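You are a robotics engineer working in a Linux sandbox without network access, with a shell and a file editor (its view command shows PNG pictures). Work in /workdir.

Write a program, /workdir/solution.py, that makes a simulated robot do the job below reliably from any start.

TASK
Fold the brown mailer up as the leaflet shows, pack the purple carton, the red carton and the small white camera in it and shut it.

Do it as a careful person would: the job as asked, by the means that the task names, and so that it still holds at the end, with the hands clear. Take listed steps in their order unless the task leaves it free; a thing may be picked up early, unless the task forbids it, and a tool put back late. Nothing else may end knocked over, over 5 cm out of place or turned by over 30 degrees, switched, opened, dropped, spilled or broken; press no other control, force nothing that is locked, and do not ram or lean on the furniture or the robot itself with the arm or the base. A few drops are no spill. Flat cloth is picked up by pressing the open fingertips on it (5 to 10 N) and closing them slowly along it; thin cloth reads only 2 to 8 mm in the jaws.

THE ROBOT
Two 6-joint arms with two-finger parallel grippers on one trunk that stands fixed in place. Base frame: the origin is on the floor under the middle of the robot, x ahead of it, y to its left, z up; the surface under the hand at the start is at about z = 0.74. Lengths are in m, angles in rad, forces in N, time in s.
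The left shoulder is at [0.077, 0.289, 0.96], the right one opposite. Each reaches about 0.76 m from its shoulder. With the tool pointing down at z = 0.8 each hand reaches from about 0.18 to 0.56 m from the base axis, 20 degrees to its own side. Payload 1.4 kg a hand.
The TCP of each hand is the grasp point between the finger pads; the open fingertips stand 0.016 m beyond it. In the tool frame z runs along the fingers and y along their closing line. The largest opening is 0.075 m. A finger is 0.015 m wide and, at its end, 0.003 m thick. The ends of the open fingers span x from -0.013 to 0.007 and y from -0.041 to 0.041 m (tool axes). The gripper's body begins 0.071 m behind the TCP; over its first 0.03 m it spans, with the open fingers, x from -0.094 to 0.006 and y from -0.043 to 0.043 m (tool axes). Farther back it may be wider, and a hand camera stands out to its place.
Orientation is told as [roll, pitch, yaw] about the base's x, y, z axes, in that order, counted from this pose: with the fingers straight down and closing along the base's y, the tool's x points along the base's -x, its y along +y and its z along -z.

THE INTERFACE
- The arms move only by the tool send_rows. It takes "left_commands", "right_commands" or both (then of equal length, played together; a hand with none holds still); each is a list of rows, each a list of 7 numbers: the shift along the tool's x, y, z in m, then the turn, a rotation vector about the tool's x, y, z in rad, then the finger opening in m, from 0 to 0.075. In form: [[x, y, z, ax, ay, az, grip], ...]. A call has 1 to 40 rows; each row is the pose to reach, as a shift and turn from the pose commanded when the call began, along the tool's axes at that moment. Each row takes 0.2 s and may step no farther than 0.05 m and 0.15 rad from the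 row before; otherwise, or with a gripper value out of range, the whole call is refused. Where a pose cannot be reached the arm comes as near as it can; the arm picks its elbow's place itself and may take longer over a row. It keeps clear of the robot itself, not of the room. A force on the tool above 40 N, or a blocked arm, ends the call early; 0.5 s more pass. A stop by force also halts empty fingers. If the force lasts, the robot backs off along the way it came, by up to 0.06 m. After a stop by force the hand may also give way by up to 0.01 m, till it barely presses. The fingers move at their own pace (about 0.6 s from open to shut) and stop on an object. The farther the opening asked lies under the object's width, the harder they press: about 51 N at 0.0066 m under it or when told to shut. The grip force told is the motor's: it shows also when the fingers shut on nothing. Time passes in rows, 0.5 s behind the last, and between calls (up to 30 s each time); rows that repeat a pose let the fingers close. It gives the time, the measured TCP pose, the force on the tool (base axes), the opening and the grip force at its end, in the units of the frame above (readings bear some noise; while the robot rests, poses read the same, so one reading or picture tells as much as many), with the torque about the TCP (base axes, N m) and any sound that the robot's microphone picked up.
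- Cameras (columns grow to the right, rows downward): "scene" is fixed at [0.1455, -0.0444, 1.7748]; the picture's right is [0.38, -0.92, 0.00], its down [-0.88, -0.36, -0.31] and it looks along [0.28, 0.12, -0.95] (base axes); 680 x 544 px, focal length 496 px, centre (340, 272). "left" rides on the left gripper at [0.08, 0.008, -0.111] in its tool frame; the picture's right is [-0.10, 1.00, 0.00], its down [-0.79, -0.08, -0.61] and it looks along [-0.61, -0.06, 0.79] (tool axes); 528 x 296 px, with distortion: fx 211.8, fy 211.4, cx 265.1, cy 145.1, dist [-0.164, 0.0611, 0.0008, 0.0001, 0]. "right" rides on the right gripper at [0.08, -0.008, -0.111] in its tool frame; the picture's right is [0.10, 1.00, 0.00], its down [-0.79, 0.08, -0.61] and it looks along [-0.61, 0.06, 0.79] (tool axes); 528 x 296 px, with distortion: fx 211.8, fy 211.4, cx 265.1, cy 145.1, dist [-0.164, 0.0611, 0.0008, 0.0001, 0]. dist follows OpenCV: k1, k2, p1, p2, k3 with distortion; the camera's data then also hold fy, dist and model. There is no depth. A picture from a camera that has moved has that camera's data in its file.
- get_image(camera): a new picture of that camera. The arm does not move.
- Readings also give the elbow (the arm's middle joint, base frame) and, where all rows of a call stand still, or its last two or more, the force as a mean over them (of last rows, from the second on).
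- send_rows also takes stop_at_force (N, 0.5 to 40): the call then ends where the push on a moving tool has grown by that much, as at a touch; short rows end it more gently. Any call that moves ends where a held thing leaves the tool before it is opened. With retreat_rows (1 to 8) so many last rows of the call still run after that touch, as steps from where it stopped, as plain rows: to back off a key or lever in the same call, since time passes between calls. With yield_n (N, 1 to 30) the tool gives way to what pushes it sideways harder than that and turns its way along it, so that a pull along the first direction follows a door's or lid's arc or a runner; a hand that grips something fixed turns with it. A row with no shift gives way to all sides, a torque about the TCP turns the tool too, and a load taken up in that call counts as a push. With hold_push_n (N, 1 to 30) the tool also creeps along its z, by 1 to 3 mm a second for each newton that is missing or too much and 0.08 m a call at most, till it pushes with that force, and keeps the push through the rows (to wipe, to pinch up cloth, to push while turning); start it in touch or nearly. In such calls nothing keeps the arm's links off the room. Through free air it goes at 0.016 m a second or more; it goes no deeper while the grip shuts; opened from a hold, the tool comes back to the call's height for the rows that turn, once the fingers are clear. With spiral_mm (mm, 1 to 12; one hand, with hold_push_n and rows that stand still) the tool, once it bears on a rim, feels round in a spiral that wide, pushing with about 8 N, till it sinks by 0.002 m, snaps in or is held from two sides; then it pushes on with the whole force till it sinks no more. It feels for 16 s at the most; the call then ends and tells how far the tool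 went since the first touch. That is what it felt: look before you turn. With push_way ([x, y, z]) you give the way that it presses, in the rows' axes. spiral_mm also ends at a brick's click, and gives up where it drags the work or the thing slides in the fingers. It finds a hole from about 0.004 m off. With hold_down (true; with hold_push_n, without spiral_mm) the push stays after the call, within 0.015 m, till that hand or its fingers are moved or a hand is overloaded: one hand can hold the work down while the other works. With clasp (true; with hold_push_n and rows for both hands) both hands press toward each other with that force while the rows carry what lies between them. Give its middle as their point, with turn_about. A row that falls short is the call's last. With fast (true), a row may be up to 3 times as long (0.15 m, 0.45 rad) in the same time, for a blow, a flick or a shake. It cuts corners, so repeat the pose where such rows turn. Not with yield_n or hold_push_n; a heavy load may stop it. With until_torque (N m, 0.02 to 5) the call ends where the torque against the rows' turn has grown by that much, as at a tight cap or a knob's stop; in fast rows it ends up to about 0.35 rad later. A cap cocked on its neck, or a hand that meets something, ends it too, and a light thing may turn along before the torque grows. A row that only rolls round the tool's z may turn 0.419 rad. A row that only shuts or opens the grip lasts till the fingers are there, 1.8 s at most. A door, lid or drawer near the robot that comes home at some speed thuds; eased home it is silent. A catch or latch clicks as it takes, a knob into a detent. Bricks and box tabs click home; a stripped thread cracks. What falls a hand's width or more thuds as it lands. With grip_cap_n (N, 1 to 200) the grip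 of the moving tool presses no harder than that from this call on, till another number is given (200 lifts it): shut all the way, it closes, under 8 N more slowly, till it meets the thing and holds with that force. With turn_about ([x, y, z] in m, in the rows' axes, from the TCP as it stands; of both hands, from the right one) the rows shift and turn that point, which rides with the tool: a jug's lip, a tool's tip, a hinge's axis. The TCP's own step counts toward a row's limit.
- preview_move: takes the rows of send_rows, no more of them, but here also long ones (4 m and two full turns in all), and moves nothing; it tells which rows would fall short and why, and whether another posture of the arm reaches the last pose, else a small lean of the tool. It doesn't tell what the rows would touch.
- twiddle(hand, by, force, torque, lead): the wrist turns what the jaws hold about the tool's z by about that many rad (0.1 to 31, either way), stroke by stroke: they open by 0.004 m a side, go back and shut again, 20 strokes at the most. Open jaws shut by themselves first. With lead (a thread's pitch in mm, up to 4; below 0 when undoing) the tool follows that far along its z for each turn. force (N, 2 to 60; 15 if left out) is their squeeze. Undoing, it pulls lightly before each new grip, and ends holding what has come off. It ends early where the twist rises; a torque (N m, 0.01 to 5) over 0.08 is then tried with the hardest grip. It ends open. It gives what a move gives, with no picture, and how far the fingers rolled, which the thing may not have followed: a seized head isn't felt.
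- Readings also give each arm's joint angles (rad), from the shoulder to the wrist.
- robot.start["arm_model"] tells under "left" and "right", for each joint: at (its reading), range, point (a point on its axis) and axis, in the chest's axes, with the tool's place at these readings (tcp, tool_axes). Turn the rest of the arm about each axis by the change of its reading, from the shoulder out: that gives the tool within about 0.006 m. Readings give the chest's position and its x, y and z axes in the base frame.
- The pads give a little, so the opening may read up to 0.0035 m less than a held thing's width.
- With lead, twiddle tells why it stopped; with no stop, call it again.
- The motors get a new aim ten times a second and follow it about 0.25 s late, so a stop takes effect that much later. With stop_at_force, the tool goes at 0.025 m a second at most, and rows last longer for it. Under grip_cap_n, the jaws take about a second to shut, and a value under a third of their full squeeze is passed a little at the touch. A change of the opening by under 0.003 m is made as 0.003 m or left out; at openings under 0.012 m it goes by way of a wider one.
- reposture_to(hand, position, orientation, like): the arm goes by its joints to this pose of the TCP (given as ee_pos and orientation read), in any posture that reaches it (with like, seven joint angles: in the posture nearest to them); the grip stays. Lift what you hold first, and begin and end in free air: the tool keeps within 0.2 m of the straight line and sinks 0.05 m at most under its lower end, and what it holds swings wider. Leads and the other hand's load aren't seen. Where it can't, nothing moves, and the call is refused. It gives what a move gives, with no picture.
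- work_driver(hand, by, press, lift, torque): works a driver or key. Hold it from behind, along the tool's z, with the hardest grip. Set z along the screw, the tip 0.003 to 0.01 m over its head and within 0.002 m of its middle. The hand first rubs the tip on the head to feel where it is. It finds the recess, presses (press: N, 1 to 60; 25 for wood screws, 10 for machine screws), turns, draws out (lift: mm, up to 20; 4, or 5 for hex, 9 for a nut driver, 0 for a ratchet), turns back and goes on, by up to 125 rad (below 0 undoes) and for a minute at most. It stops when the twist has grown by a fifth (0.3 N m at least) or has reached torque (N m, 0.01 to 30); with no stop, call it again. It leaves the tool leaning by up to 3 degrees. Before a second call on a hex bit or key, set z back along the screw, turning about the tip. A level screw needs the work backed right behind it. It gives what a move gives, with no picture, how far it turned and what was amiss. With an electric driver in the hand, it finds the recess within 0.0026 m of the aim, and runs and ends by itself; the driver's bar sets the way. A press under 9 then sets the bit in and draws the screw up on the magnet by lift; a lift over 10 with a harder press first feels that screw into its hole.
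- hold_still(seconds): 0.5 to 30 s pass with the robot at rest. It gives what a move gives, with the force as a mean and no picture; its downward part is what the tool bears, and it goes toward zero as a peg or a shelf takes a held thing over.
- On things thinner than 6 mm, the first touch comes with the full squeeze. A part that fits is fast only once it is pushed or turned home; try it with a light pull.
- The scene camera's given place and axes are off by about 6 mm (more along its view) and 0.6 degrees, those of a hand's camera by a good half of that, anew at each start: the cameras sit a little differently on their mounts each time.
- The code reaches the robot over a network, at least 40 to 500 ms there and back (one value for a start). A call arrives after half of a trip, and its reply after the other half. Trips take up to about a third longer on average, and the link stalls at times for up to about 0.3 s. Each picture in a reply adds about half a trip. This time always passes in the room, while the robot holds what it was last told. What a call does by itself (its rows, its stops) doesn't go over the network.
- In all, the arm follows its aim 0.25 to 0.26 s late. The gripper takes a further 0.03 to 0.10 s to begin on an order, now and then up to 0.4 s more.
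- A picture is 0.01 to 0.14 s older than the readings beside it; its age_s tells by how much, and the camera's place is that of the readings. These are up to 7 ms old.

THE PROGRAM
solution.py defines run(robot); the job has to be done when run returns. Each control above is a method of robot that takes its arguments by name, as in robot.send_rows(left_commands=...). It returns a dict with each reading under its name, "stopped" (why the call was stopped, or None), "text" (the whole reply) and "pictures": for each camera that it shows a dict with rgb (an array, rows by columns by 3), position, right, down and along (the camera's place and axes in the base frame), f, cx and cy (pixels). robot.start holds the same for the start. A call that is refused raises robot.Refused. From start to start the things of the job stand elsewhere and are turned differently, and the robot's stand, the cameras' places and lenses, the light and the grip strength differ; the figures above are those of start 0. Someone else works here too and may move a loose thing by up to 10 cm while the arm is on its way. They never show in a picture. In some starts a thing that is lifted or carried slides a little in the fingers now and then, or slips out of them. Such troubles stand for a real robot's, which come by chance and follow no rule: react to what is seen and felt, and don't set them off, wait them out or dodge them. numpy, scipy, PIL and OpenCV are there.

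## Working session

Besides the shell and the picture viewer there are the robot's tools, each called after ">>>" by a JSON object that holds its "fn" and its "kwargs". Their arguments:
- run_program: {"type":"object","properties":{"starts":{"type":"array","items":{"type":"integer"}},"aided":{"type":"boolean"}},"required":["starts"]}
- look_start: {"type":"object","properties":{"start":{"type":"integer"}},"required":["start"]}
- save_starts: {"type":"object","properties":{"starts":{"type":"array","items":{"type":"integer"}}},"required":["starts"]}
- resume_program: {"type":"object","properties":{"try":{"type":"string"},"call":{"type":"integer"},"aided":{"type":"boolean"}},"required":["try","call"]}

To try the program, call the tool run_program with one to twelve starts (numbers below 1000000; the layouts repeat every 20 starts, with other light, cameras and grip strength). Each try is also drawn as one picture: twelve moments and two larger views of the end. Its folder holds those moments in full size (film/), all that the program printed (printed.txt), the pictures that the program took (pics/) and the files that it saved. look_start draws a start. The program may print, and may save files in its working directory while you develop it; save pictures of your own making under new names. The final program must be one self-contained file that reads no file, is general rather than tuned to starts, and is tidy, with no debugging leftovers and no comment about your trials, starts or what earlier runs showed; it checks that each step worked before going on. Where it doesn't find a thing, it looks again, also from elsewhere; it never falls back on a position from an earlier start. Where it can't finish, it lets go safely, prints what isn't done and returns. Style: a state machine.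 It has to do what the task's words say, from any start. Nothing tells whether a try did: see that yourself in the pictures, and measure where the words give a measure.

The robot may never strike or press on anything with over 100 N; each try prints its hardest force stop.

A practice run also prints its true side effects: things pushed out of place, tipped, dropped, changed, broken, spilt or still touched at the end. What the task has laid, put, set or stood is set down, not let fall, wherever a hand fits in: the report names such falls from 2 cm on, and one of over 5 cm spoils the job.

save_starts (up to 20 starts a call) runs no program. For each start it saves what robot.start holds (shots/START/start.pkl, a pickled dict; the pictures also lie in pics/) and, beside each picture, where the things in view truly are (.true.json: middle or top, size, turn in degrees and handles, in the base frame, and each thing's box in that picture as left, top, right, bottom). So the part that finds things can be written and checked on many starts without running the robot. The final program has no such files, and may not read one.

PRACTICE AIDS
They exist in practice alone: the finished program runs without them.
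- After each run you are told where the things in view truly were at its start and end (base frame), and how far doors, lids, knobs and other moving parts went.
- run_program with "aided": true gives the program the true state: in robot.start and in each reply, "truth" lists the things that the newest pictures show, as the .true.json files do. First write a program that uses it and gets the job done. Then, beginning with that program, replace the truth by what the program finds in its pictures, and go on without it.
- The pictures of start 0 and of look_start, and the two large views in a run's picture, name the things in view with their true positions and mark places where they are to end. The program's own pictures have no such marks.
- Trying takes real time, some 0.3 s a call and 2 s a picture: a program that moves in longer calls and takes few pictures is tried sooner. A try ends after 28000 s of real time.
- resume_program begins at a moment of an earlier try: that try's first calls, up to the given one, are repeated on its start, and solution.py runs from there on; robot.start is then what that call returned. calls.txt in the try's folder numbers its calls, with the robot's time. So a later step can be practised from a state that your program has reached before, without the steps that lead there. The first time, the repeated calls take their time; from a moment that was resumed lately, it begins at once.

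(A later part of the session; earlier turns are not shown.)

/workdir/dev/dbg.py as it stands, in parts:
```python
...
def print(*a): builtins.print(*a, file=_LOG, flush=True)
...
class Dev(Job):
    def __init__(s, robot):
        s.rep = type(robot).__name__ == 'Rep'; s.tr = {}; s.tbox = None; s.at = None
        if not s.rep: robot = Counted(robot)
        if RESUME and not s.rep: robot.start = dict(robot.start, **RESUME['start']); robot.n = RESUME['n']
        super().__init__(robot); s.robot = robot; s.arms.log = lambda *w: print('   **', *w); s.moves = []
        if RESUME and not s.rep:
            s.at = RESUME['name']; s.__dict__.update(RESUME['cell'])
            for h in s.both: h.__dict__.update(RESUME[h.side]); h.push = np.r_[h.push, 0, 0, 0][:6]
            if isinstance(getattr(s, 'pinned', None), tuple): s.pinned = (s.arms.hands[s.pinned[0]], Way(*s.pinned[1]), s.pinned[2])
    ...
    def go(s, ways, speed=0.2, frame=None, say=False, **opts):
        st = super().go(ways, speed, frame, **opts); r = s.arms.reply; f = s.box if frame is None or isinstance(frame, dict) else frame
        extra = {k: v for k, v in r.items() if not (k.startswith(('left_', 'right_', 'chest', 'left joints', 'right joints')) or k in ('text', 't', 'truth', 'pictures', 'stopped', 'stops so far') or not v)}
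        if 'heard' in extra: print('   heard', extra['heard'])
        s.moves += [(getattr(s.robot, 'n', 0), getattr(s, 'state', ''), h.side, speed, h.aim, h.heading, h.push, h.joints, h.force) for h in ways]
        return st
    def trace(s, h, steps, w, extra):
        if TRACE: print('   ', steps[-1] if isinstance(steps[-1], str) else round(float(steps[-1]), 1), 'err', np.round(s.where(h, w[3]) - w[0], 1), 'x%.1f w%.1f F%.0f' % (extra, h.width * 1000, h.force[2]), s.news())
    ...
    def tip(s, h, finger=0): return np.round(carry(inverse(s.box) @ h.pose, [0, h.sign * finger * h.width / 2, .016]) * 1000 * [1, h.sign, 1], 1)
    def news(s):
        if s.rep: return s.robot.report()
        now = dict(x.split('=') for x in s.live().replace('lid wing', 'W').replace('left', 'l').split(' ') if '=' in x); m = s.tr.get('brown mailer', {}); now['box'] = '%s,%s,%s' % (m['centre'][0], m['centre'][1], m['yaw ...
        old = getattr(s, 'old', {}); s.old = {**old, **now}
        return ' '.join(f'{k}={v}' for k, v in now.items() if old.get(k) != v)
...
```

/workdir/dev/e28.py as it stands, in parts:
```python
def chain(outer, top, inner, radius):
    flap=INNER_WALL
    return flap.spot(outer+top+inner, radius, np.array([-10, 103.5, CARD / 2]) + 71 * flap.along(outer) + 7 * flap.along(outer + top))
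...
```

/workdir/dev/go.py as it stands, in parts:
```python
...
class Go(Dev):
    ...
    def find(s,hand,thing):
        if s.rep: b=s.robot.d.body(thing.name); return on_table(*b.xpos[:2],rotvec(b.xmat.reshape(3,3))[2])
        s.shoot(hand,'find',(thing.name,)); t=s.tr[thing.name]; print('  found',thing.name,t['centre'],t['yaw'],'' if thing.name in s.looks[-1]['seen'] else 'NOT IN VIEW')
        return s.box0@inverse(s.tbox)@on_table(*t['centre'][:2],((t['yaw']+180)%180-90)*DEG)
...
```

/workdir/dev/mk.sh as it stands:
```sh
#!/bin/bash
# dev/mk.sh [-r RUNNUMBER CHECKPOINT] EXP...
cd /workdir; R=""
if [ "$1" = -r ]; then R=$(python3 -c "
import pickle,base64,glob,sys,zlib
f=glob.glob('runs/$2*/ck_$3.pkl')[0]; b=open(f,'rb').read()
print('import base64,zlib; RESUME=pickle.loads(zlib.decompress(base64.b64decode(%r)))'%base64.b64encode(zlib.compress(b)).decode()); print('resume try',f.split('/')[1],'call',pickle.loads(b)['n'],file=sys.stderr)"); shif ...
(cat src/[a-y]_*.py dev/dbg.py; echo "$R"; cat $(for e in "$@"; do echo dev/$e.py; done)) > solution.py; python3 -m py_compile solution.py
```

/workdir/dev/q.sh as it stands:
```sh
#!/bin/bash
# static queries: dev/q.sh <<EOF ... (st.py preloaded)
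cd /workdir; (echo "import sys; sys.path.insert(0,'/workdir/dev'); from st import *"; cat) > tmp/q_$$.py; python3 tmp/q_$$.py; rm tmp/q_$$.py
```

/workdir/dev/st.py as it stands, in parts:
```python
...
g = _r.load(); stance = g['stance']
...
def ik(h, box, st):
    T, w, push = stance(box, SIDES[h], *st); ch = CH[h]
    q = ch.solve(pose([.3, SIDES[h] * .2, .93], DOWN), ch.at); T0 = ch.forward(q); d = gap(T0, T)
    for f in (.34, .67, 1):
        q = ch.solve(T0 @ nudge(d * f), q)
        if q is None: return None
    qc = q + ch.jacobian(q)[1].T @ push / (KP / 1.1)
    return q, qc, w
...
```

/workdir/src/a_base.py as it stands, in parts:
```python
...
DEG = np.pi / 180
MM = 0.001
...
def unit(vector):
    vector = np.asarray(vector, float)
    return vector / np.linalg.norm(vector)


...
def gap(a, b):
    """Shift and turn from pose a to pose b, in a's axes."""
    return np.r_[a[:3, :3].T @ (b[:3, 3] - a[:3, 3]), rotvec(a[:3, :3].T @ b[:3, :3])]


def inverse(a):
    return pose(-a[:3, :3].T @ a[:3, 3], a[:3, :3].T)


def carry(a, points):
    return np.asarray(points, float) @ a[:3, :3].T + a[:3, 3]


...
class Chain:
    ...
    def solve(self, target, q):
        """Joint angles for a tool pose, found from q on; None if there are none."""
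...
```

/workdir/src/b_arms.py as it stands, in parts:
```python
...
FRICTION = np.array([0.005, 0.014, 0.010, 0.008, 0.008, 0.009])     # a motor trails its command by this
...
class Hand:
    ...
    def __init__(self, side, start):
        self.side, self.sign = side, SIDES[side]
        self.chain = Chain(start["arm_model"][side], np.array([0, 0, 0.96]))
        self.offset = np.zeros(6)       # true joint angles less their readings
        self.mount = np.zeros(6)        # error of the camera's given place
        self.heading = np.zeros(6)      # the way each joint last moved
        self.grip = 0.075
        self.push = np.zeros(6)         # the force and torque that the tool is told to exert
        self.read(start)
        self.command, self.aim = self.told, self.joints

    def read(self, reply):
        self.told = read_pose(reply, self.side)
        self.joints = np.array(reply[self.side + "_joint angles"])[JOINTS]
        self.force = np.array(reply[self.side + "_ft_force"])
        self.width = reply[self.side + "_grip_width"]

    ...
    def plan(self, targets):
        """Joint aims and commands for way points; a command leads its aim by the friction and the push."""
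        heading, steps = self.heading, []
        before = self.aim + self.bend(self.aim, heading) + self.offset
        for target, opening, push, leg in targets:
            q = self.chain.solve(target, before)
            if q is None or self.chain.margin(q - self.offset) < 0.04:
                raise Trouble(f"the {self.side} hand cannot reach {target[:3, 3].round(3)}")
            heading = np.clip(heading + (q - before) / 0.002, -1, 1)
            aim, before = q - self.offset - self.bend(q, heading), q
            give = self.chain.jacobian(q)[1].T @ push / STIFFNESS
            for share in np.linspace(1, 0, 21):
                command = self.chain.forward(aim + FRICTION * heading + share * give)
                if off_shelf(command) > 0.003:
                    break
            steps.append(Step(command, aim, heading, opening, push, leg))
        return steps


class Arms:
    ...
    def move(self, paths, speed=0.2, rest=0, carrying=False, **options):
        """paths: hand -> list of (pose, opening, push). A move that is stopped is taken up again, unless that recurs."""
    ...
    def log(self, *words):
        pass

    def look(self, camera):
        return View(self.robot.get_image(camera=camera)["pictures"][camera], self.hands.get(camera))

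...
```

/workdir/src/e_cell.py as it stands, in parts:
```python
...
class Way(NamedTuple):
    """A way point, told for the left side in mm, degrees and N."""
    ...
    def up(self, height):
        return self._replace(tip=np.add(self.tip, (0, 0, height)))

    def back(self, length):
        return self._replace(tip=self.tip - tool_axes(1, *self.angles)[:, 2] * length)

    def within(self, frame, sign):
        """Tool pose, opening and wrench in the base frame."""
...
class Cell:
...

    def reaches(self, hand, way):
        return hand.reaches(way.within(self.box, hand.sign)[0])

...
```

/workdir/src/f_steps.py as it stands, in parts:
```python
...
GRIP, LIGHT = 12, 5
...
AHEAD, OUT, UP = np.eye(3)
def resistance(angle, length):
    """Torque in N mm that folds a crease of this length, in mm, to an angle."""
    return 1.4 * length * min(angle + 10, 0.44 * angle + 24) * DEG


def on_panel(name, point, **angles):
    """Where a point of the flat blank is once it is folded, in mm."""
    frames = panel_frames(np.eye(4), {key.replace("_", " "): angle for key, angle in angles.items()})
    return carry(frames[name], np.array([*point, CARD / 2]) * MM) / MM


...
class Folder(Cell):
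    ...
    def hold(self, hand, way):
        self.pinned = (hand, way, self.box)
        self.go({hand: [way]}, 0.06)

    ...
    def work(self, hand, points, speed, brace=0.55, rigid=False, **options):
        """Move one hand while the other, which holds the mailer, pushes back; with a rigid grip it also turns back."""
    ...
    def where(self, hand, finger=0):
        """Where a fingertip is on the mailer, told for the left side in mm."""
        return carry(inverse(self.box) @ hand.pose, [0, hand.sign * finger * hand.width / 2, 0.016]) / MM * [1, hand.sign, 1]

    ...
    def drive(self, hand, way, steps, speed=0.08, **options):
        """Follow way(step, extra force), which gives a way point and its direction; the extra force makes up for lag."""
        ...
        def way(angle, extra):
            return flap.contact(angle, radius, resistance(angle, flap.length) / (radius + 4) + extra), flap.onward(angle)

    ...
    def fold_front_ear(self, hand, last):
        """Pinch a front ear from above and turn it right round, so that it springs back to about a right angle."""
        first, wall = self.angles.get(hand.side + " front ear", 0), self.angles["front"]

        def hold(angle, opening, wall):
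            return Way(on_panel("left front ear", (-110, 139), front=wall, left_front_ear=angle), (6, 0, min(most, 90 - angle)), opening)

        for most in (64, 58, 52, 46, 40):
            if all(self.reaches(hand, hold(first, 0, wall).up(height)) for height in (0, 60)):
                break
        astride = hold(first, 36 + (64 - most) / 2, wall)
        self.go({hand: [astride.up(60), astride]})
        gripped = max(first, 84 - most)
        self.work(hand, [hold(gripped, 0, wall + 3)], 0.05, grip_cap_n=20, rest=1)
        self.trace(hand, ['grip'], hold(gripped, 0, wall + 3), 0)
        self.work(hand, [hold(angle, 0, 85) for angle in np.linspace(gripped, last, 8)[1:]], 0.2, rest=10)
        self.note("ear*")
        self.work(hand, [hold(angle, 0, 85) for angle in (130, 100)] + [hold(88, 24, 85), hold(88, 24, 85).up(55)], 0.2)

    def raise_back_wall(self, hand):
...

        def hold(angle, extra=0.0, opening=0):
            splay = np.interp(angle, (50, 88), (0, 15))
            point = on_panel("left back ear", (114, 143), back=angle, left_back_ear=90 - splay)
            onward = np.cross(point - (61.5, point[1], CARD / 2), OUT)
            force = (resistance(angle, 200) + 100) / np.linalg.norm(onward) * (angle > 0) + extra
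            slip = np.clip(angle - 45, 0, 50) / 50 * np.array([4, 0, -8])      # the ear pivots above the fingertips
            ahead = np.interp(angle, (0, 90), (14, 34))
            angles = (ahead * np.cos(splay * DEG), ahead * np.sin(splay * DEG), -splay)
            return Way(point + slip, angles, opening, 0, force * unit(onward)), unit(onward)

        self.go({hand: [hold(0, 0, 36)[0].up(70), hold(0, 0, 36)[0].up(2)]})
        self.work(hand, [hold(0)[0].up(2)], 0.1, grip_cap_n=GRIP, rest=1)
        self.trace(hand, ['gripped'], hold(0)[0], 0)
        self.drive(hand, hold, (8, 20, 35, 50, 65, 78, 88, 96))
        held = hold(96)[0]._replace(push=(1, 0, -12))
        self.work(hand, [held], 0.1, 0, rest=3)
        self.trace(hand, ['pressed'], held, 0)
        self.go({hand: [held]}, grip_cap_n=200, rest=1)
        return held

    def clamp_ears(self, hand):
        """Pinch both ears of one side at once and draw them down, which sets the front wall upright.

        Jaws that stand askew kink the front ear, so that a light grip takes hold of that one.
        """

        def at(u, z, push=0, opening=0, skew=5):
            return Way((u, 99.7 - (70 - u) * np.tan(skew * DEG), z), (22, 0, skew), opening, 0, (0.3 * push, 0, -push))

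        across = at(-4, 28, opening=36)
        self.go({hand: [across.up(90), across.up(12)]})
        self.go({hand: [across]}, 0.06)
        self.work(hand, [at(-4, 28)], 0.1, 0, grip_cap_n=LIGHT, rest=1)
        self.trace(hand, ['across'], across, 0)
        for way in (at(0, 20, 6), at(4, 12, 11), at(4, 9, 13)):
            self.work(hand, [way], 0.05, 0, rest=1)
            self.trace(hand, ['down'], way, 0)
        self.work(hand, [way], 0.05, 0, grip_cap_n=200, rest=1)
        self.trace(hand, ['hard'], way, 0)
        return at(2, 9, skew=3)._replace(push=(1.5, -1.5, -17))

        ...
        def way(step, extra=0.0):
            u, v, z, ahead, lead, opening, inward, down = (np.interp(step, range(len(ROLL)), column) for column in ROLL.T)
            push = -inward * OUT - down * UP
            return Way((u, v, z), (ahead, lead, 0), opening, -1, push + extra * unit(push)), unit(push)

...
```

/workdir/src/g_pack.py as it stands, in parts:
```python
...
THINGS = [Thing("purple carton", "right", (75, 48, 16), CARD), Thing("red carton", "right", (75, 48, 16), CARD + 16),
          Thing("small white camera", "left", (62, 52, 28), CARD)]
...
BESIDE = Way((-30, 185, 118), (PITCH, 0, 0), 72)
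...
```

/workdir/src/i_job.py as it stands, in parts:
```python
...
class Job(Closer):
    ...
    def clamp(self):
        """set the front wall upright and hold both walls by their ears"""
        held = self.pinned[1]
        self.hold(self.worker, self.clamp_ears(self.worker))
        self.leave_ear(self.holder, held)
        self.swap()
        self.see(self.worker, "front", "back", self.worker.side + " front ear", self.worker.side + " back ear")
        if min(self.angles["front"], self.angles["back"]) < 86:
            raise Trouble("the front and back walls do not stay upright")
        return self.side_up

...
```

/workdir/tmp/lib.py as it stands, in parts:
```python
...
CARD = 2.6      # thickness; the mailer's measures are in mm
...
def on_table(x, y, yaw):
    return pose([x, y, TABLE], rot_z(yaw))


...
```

View /workdir/tmp/a.png

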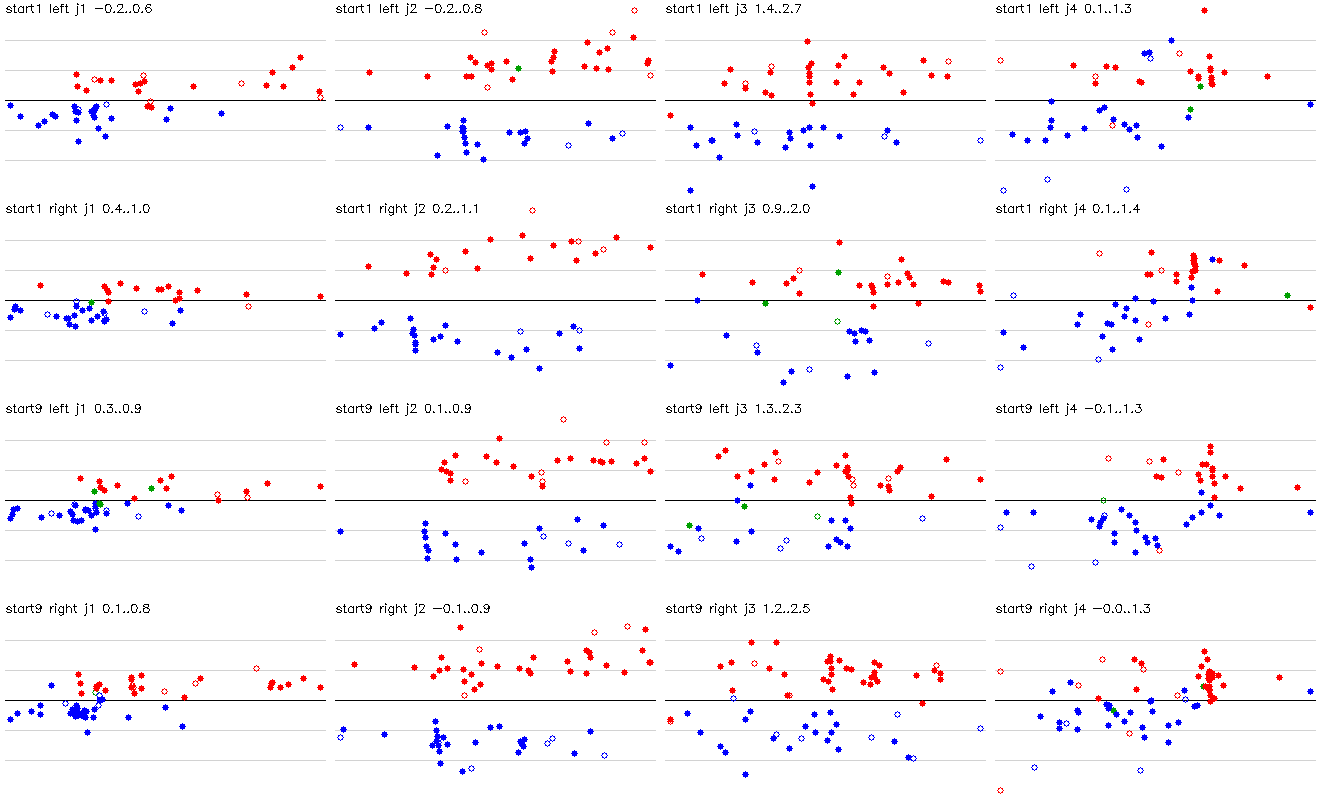

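```bash
cd /workdir && cat > dev/ed.py <<'EOF'
def sub(f,a,b,n=1):
    f='/workdir/'+f; s=open(f).read(); assert s.count(a)>=1,(f,a); open(f,'w').write(s.replace(a,b) if n==0 else s.replace(a,b,n))
def between(f,a,b,new):
    """replace from the start of a up to (not including) b"""
    f='/workdir/'+f; s=open(f).read(); i=s.index(a); j=s.index(b,i) if b else len(s); open(f,'w').write(s[:i]+new+s[j:])
EOF
PYTHONPATH=dev python3 - <<'EOF'
from ed import *
f='src/b_arms.py'
sub(f,"        self.grip = 0.075\n","        self.trim = np.zeros(6)         # what is added to the command of joints that have stuck short\n        self.grip = 0.075\n")
sub(f,"aim + FRICTION * heading + share * give","aim + FRICTION * heading + self.trim + share * give")
sub(f,"    def look(self, camera):",'''    def settle(self, hand, target):
        """Bring a hand in free air to a pose, opening and push more closely than the joints' friction lets one move."""
        self.move({hand: [target]}, 0.06)
        for _ in range(3):
            miss = np.linalg.norm(gap(hand.pose, target[0])[:3])
            self.log('settle', round(miss / MM, 1))
            if miss < 0.002:
                break
            short = hand.aim - hand.joints
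            hand.aim, hand.trim = hand.joints, np.where(short * hand.heading > 0, hand.trim + short, 0)
            self.move({hand: [target]}, 0.06)
        hand.trim = np.zeros(6)

    def look(self, camera):''')
sub('src/e_cell.py',"    def reaches(self, hand, way):",'''    def settle(self, hand, way, frame=None):
        self.arms.settle(hand, way.within(self.box if frame is None else frame, hand.sign))

    def pinch(self, hand, way, force, frame=None):
        """Shut the jaws at a way point with this force, and wait till they stand still."""
        for _ in range(4):
            before = hand.width
            self.go({hand: [way]}, 0.06, frame, grip_cap_n=force, rest=1)
            if hand.width < 0.004 or before - hand.width < 0.001:
                break

    def reaches(self, hand, way):''')
f='src/f_steps.py'
between(f,"        def hold(angle, extra=0.0, opening=0):\n            splay","    def clamp_ears",'''        def hold(angle, extra=0.0, opening=0):
            splay = np.interp(angle, (86, 96, 97), (0, 5, 15))
            point = on_panel("left back ear", (114, 143), back=angle, left_back_ear=90 - splay)
            onward = np.cross(point - (61.5, point[1], CARD / 2), OUT)
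            force = (resistance(angle, 200) + 100) / np.linalg.norm(onward) * (angle > 0) + extra
            slip = np.clip(angle - 45, 0, 50) / 50 * np.array([4, 0, -8])      # the ear pivots above the fingertips
            ahead = np.interp(angle, (0, 90), (12, 34))
            angles = (ahead * np.cos(splay * DEG), ahead * np.sin(splay * DEG), -splay)
            return Way(point + slip, angles, opening, 0, force * unit(onward)), unit(onward)

        self.go({hand: [hold(0, 0, 36)[0].up(70), hold(0, 0, 36)[0].up(14)]})
        self.settle(hand, hold(0, 0, 36)[0].up(-1))
        self.pinch(hand, hold(0)[0].up(-1), GRIP)
        self.trace(hand, ['gripped'], hold(0)[0], 0)
        self.drive(hand, hold, (8, 20, 35, 50, 65, 78, 86, 92))
        for extra in range(5):
            self.work(hand, [hold(96, extra)[0]], 0.08, rest=1)
            self.trace(hand, [96], hold(96)[0], extra)
            if self.where(hand)[0] < 12:
                break
        held = hold(97)[0]._replace(push=(1, 0, -12))
        self.work(hand, [held], 0.1, 0, rest=3)
        self.trace(hand, ['pressed'], held, 0)
        self.pinch(hand, held, 200)
        return held

''')
between(f,"        across = at(-4, 28, opening=36)","        for way in (at(0, 20, 6)",'''        across = at(-5, 26, opening=36)
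        self.go({hand: [across.up(90), across.up(12)]})
        self.settle(hand, across)
        self.pinch(hand, across._replace(opening=0), LIGHT)
        self.trace(hand, ['across'], across, 0)
''')
sub(f,"        self.work(hand, [way], 0.05, 0, grip_cap_n=200, rest=1)\n","        self.pinch(hand, way, 200)\n")
sub(f,"for way in (at(0, 20, 6), at(4, 12, 11), at(4, 9, 13)):","for way in (at(-1, 19, 6), at(3, 12, 11), at(4, 9, 13)):")
sub(f,'''        self.go({hand: [astride.up(60), astride]})
''','''        self.go({hand: [astride.up(60), astride.up(10)]})
        self.settle(hand, astride)
''')
sub(f,"        self.work(hand, [hold(gripped, 0, wall + 3)], 0.05, grip_cap_n=20, rest=1)\n","        self.pinch(hand, hold(gripped, 0, wall + 3), 20)\n")
sub('dev/dbg.py',"s.arms.log = lambda *w: print('   **', *w)","s.arms.log = lambda *w: print('   **' if w[0] == 'STOP' else '   ~', *w)")
sub('src/i_job.py','self.angles["back"]) < 86','self.angles["back"]) < 84')
EOF
dev/mk.sh -r 067_start1 back_wall_r go
```

```text
resume try 067_start1 call 175
```

>>> {"fn": "resume_program", "kwargs": {"try": "067_start1", "call": 175, "aided": true}}

```text
start 1: the program ran to its end; ended at 684 s after 228 calls; force stops 1, the hardest at 40 N; side effects: none; picture: runs/068_start1/film.png
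truly, at the start (base frame, m): brown mailer middle [0.402, 0.128, 0.741], turned -86.0 degrees; purple carton middle [0.52, -0.095, 0.748], turned -90.0 degrees; brown mailer inside top [0.406, 0.128, 0.743], turned -86.0 degrees; red carton middle [0.621, -0.086, 0.748], turned -74.0 degrees; small white camera middle [0.539, 0.371, 0.754], turned -100.0 degrees; brown mailer left front ear middle [0.297, 0.248, 0.741], turned to -0.0 degrees (shut 90.0, open 0.0); brown mailer left outer wall middle [0.392, 0.267, 0.741], turned to 0.0 degrees (shut 90.0, open 0.0); brown mailer front wall middle [0.306, 0.121, 0.741], turned to 0.0 degrees (shut 90.0, open 0.0); brown mailer left wall top middle [0.389, 0.305, 0.741], turned to 0.0 degrees (shut 90.0, open 0.0); folded red t-shirt middle [0.353, -0.258, 0.771], turned -89.0 degrees; brown mailer left inner wall middle [0.386, 0.344, 0.741], turned to 0.0 degrees (shut 90.0, open 0.0); brown mailer left back ear middle [0.488, 0.262, 0.741], turned to 0.0 degrees (shut 90.0, open 0.0); folded yellow t-shirt middle [0.351, -0.255, 0.75], turned -91.0 degrees; brown mailer back wall middle [0.499, 0.135, 0.741], turned to -0.0 degrees (shut 90.0, open 0.0); travel bottle middle [0.495, -0.286, 0.782], turned -90.0 degrees; brown mailer right front ear middle [0.316, -0.006, 0.741], turned to -0.0 degrees (shut 90.0, open 0.0)
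truly, at the end (base frame, m): brown mailer middle [0.421, 0.094, 0.741], turned -91.0 degrees; brown mailer inside top [0.425, 0.094, 0.743], turned -91.0 degrees; red carton middle [0.425, 0.059, 0.767], turned -91.0 degrees; small white camera middle [0.548, 0.434, 0.754], turned -100.0 degrees; brown mailer right wall top middle [0.419, -0.006, 0.812], turned to 93.3 degrees (shut 90.0, open 0.0); brown mailer right lid wing middle [0.456, 0.001, 0.873], turned to 89.9 degrees (shut 90.0, open 0.0); brown mailer right front ear middle [0.385, -0.006, 0.776], turned to 89.6 degrees (shut 90.0, open 0.0); brown mailer right outer wall middle [0.419, -0.01, 0.777], turned to 89.6 degrees (shut 90.0, open 0.0); brown mailer right inner wall middle [0.419, -0.003, 0.777], turned to 86.2 degrees (shut 90.0, open 0.0); travel bottle middle [0.495, -0.17, 0.782], turned -115.0 degrees; brown mailer left lid wing middle [0.459, 0.181, 0.873], turned to 98.3 degrees (shut 90.0, open 0.0); folded red t-shirt middle [0.353, -0.258, 0.771], turned -89.0 degrees; brown mailer left wall top middle [0.422, 0.194, 0.813], turned to 84.5 degrees (shut 90.0, open 0.0); travel bottle middle [0.495, -0.228, 0.782], turned -65.0 degrees; folded yellow t-shirt middle [0.351, -0.255, 0.75], turned -91.0 degrees; brown mailer left outer wall middle [0.422, 0.197, 0.777], turned to 89.6 degrees (shut 90.0, open 0.0)
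truly, parts that move: brown mailer left front ear turns from 90 (shut) to 0 (open) degrees: -0 at the start, -16.3 to 163.2 on the way, 89.6 at the end; brown mailer left outer wall turns from 90 (shut) to 0 (open) degrees: 0 at the start, -0.8 to 90.6 on the way, 89.6 at the end; brown mailer front wall turns from 90 (shut) to 0 (open) degrees: 0 at the start, 0 to 142.5 on the way, 90.2 at the end; brown mailer left wall top turns from 90 (shut) to 0 (open) degrees: 0 at the start, -0.5 to 88.6 on the way, 84.5 at the end; brown mailer left inner wall turns from 90 (shut) to 0 (open) degrees: 0 at the start, 0 to 108.6 on the way, 94.9 at the end; brown mailer left back ear turns from 90 (shut) to 0 (open) degrees: 0 at the start, 0 to 172 on the way, 89.6 at the end; brown mailer back wall turns from 90 (shut) to 0 (open) degrees: -0 at the start, -0 to 92.3 on the way, 89.4 at the end; brown mailer right front ear turns from 90 (shut) to 0 (open) degrees: -0 at the start, -16.3 to 165.2 on the way, 89.6 at the end
TROUBLE fill there is no room to grasp the small white camera
```

```bash
cd /workdir; cat > dev/l.sh <<'EOF'
#!/bin/bash
# dev/l.sh RUN FROM TO : condensed log between two checkpoints
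cd /workdir; sed -n "/^CK $2/,/^CK ${3:-zzz}/p" runs/$1*/out.txt | grep -v 'sight' | sed -E 's/ +/ /g; s/\[ /[/; s/ \]/]/; s/ err / /; s/ x-?0\.0//; s/box=0/b=/; s/~ settle /~/; s/^ //; s/(-?[0-9]+)\.[0-9]*([] ])/\1\2/g; s/(-?[0-9]+)\.[0-9]*([] ])/\1\2/g; s/; the commanded.*//' | cut -c1-${4:-140} | paste -sd'|' | sed 's/|CK /\n/g; s/ |/|/g'
EOF
chmod +x dev/l.sh; dev/l.sh 068 back_wall
```

```text
CK back_wall_r 175 t=302|see left {} rBE=99 lBE=99|~4.6|~3.5|~4.4|gripped [2 0 -1] w2 F-1 lBE=90|20 [6 0 -6] x1 w2 F-6 lBE=91 back=12|>> box jumped [-5 2 6] call 191 [66 106 62] [-11 25 -4]|50 [3 6 -5] x1 w2 F-1 lBE=90 back=33 b=.395,0.116,-85.0|78 [10 5 6] x3 w2 F9 back=51|92 [-23 4 -10] x2 w2 F12 lBE=84 back=92 lW=-3|96 [-17 4 -6] w2 F14|pressed [-16 7 -7] w2 F16 lBE=72 lFE=90 lW=-6|see right {'back': 92} lid=-5
clamp_r 202 t=348|~4.0|~6.3|~2.4|across [0 -3 -2] w3 F-0 rFE=100 rBE=98 lW=-5 b=.395,0.116,-86.0|down [-0 -1 -2] w3 F5 rFE=99 lW=-2 front=87|down [-0 -1 -0] w3 F12 lW=-1 front=92 b=.396,0.116,-85.0|down [-1 -1 0] w3 F15|hard [-1 -1 0] w2 F16|see left {'front': 92, 'back': 92, 'left front ear': 92, 'left back ear': 99} rFE=97 rBE=96 lFE=92 lBE=99 b=.397,0.116,-86.0
side_up_l 221 t=376|25 [-2 -0 -2] x0 w50 F-1 linner=17 rFE=96 top=2 louter=3|51 [-0 -0 -3] x0 w40 F-2 linner=28 top=9 louter=14|78 [0 -4 -0] x-0 w29 F-0 linner=30 top=10 louter=40|105 [0 -4 -2] x-0 w20 F-0 linner=29 top=9 louter=66|lifted rFE=95 rBE=95 linner=16 top=1 back=91 louter=29
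side_over_l 230 t=392|5 [-3 -2 -4] x-0 w24 F8 top=28 rFE=94 rBE=94 linner=29 louter=91 lFE=97 b=.398,0.117,-86.0|6 [-4 -5 -5] x-1 w24 F7 top=63 linner=28 louter=90 lFE=95 b=.398,0.116,-86.0|7 [-5 -0 -9] x-2 w24 F9 top=67 rBE=93 lFE=94 linner=63 front=91|8 [-9 -0 -10] x-2 w49 F-1 top=55 linner=55 rFE=93 lFE=92|9 [-7 -0 -10] x-2 w49 F3 linner=65 top=62 b=.398,0.117,-86.0|10 [-6 1 -9] x-2 w44 F4 linner=76 top=66|11 [-6 1 -10] x-2 w33 F1 linner=90 louter=89 lBE=92 top=69 b=.398,0.116,-86.0|12 [-9 2 -6] x-1 w14 F12 louter=90 linner=105 lBE=90 rFE=91 lFE=90 rBE=91 top=70 b=.401,0.117,-88.0|rolled*|pressed [-10 1 -5] w14 F36 b=.403,0.117,-88.0|** STOP stopped in row 5 (left hand): the force on the tool passed its limit at 40 N (the readings are from after the|heard click, click|swept [-9 2 -5] w12 F24 linner=97 top=83 b=.405,0.116,-89.0|home [-10 1 -7] w14 F24 linner=96 top=84|see right {} linner=92 top=88 back=90 lid=-2 b=.406,0.116,-88.0
side_up_r 248 t=426|25 [-2 -2 -3] x0 w50 F-2 rinner=20 top=3 router=4|51 [-0 -4 -1] x-0 w40 F-1 rinner=29 top=8 router=16|78 [-0 -2 -2] x-0 w29 F-2 top=9 router=41|105 [-1 -0 -2] x-0 w23 F0 router=64|lifted top=1 rinner=17
side_over_r 257 t=441|5 [-3 -7 1] x-0 w23 F4 top=88 rinner=35 router=90|6 [-3 -6 1] x-1 w24 F6 rinner=36|7 [-2 -1 5] x-0 w24 F13 rinner=37 rFE=92 rBE=92 b=.407,0.116,-88.0|8 [-9 -1 -11] x-2 w50 F1 rinner=31 rBE=93|9 [-9 -1 -4] x-2 w50 F3 rinner=33|10 [-9 1 -1] x-2 w44 F3 rinner=36|11 [-10 1 -3] x-2 w32 F2 rinner=55|12 [-16 -8 1] x-2 w21 F12 rinner=73 router=89 rFE=90 top=89 rBE=90 b=.411,0.119,-86.0|rolled*|pressed [-22 -2 -4] w21 F32 rinner=79 router=90 b=.412,0.119,-85.0|** STOP stopped in row 7 (right hand): the held thing left the tool|>> box jumped [2 7 -2] call 269 [ 14 108 18] [11 93 12]|swept [-18 -4 -9] w10 F24 rinner=86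 top=94 b=.414,0.126,-86.0|home [-22 -4 -15] w15 F30|see left {} top=88
move_out_l 275 t=475|see right {} rinner=85 linner=91 b=.432,0.099,-90.0
wing_l 281 t=483|see left {} rinner=86 b=.431,0.096,-89.0|24 [-0 -2 -6] x-0 w0 F-1 lW=23 b=.43,0.097,-89.0|53 [-1 -2 -5] x-0 w0 F0 lW=53 b=.429,0.097,-88.0|82 [-3 -4 -2] x-1 w0 F-1 lW=86|111 [-1 -4 -0] x-2 w0 F-1 lW=117 lid=-1|140 [2 -6 4] x-2 w0 F2 lW=154 lid=-3|170 [5 -1 5] x-2 w0 F2 lW=172 lid=-7 back=87 b=.43,0.097,-88.0|over* lid=-10 back=86 b=.43,0.097,-89.0|see left {'left wing': 98} lW=98 b=.428,0.098,-88.0
wing_r 303 t=519|see right {} top=93 linner=93 front=90 back=89 b=.427,0.097,-89.0|24 [-13 1 -11] x-1 w0 F-1 rW=7 b=.428,0.097,-89.0|53 [-7 -1 -9] x-2 w0 F-0 rW=-1 b=.428,0.097,-88.0|82 [-7 -6 -4] x-2 w0 F-1 b=.428,0.097,-89.0|111 [1 -10 4] x-2 w0 F-1 lid=1 b=.427,0.097,-89.0|140 [9 -8 8] x-2 w0 F-0|170 [8 1 3] x-2 w0 F0 lid=-4 back=88 b=.426,0.097,-89.0|over* lid=-5|see right {'right wing': -1} b=.425,0.097,-89.0
wing_r1 325 t=556|see right {} linner=94 b=.425,0.095,-90.0|24 [-13 0 -12] x-1 w0 F0 b=.425,0.096,-90.0|54 [-9 -3 -6] x-2 w0 F-1|84 [-5 -6 -1] x-2 w0 F-1|113 [3 -10 6] x-2 w0 F0 b=.424,0.095,-90.0|143 [9 -6 7] x-2 w0 F1 b=.423,0.095,-91.0|173 [8 2 0] x-2 w0 F1 lid=-6 back=87|over*|see right {'right wing': 0} b=.422,0.094,-91.0
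wing_r2 347 t=591|see right {} linner=95 b=.421,0.094,-91.0|25 [-2 2 -8] x-0 w0 F0 rW=21 b=.418,0.093,-93.0|55 [-3 -0 -6] x-0 w0 F-1 rW=51 lW=100|85 [-2 -2 -5] x-1 w0 F-1 rW=84 lW=98|115 [0 -5 0] x-1 w0 F-0 rW=124 lid=-2 b=.419,0.093,-92.0|145 [3 -4 0] x-2 w0 F1 rW=158 lid=-3|176 [6 4 -2] x-2 w0 F1 rW=172 lid=-9 back=85 b=.419,0.094,-92.0|over* lid=-10|see right {'right wing': 99} rW=99 b=.42,0.094,-91.0
fill_l3 369 t=626|found purple carton [0.52, -0.095, 0] -90|found purple carton [0.52, -0.095, 0] -90|at [98 189 -2] w74 F3 top=84|shut [104 188 -2] w47 F3|held [32 -0 0] True|over [-4 5 31] w47 F-2 back=89 rW=95|down [-2 -0 0] w47 F7|see right {} rW=90 b=.421,0.094,-91.0
fill_l2 383 t=651|found red carton [0.621, -0.086, 0] -74|found red carton [0.621, -0.086, 0] -74|at [195 179 -2] w72 F3|shut [202 178 -1] w47 F2|held [32 -0 0] True|over [-4 5 17] w47 F-0|down [-4 1 0] w47 F10 b=.42,0.094,-91.0|see right {} b=.421,0.094,-91.0
fill_l1 397 t=677|found small white camera [0.539, 0.371, 0] -100|found small white camera [0.548, 0.433, 0] -100|TROUBLE fill there is no room to grasp the small white camera 
```

```bash
cd /workdir && head -3 runs/068_start1/out.txt | cut -c1-100; python3 - <<'EOF'
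import cv2,glob,numpy as np
f=sorted(glob.glob('/workdir/runs/068_start1/film/*.png'))[-1]; a=cv2.imread(f)[40:360,120:540]; a=cv2.resize(a,None,fx=1.85,fy=1.85,interpolation=cv2.INTER_CUBIC)
b=np.vstack([cv2.imread(f) for f in sorted(glob.glob('/workdir/runs/068_start1/pics/*.png'))[-2:]])
cv2.imwrite('/workdir/tmp/a.png',np.hstack([a[:592],b]))
EOF
```

```text
CK back_wall_r 175 t=302
  see left {} rBE=99 lBE=99
   ~ settle 4.6
```

View /workdir/tmp/a.png

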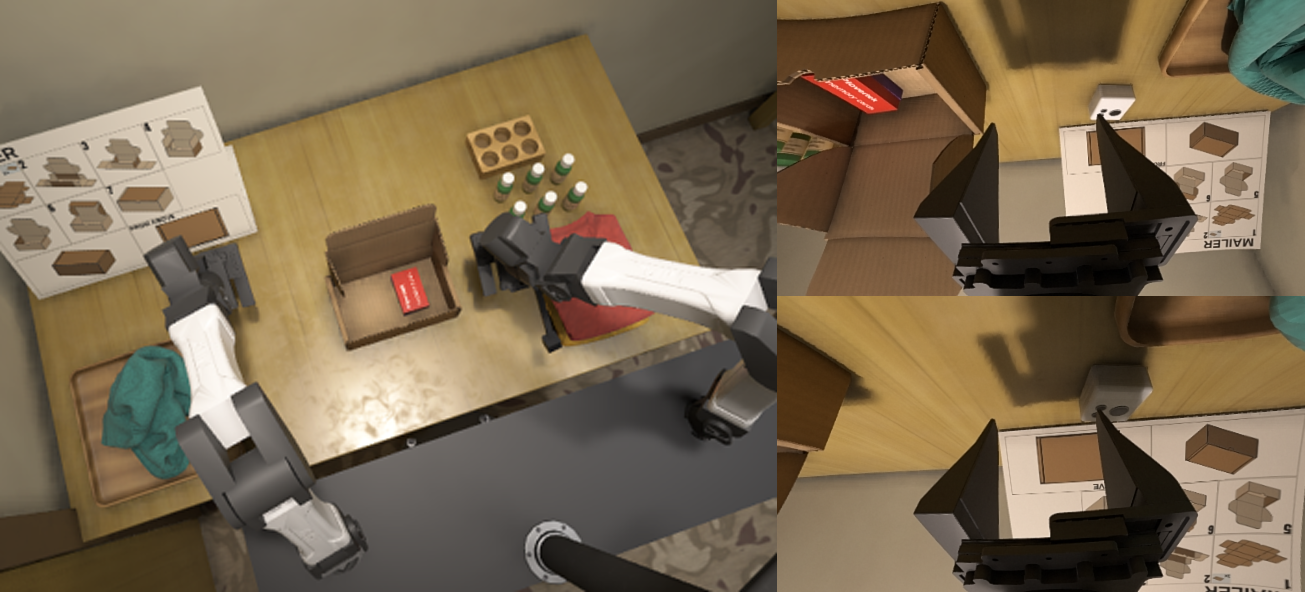

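```bash
cd /workdir && cat > dev/e33.py <<'EOF'
def run(robot):
    c=Go(robot); h=c.left; np.set_printoptions(precision=0,suppress=True)
    c.go({h:[Way((-5,200,120),(22,0,0))]})
    for dz in [-12,-3,-3,-3,-3,0,0,3,3,3,3,0,-3,-3,-10,-10,10,10,-1,-1,-1]:
        w=Way((-5,200,120),(22,0,0)).up(dz+getattr(c,'z',0)); c.z=w.tip[2]-120; c.go({h:[w]},.06)
        cmd=h.chain.solve(h.command,h.aim); print(dz,'h',h.heading[1:4].round(1)*10,'lead',(cmd-h.joints)[1:4]*1000,'err',c.where(h)-w.tip)
    thing=THINGS[2]; c.go({h:[BESIDE]}); p=c.find(h,thing)
    at=carry(inverse(c.box),p[:3,3])/MM; top=Way((at[0],at[1],28),(25,-20,-35)); print(at)
    c.go({h:[top.back(90).up(20),top.back(40)]}); p=c.find(h,thing); at=carry(inverse(c.box),p[:3,3])/MM; top=top._replace(tip=(at[0],at[1],29)); print(at)
    c.go({h:[top.up(25),top.up(8)]}); c.go({h:[top,top._replace(push=-5*UP)]},.05); print(c.where(h))
    end=top._replace(tip=(at[0],200,29),push=(0,-2.3,-5)); c.go({h:[top._replace(push=end.push),end]},.08); print(c.where(h))
    c.go({h:[end._replace(push=(0,0,0)),end._replace(push=(0,0,0)).up(40),BESIDE]}); p=c.find(h,thing); print(carry(inverse(c.box),p[:3,3])/MM)
    c.waiting=THINGS[2:]; c.worker,c.holder=c.both
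    try: c.run(c.fill); print('DONE',c.news())
    except Trouble as e: print('TROUBLE',c.state,e,c.news())
EOF
sed -i 's/(25,-20,-35)/(25,-20,35)/' dev/e33.py; dev/q.sh <<'EOF'
Way=g['Way']
for a in ((25,-20,35),(25,-20,-35)):
    T=Way((130,277,28),a).within(on_table(.42,.094,0),1)[0]; print(a,carry(T,[.088,0,-.121]).round(3),carry(T,[-.094,0,-.07]).round(3),ik('left',on_table(.42,.094,0),Way((130,340,28),a)) is not None)
EOF
dev/mk.sh -r 068_start1 fill_l1 go e33
```

```text
(25, -20, 35) [0.432 0.283 0.838] [0.58  0.388 0.891] True
(25, -20, -35) [0.424 0.378 0.871] [0.588 0.286 0.855] Trueresume try 068_start1 call 397
```

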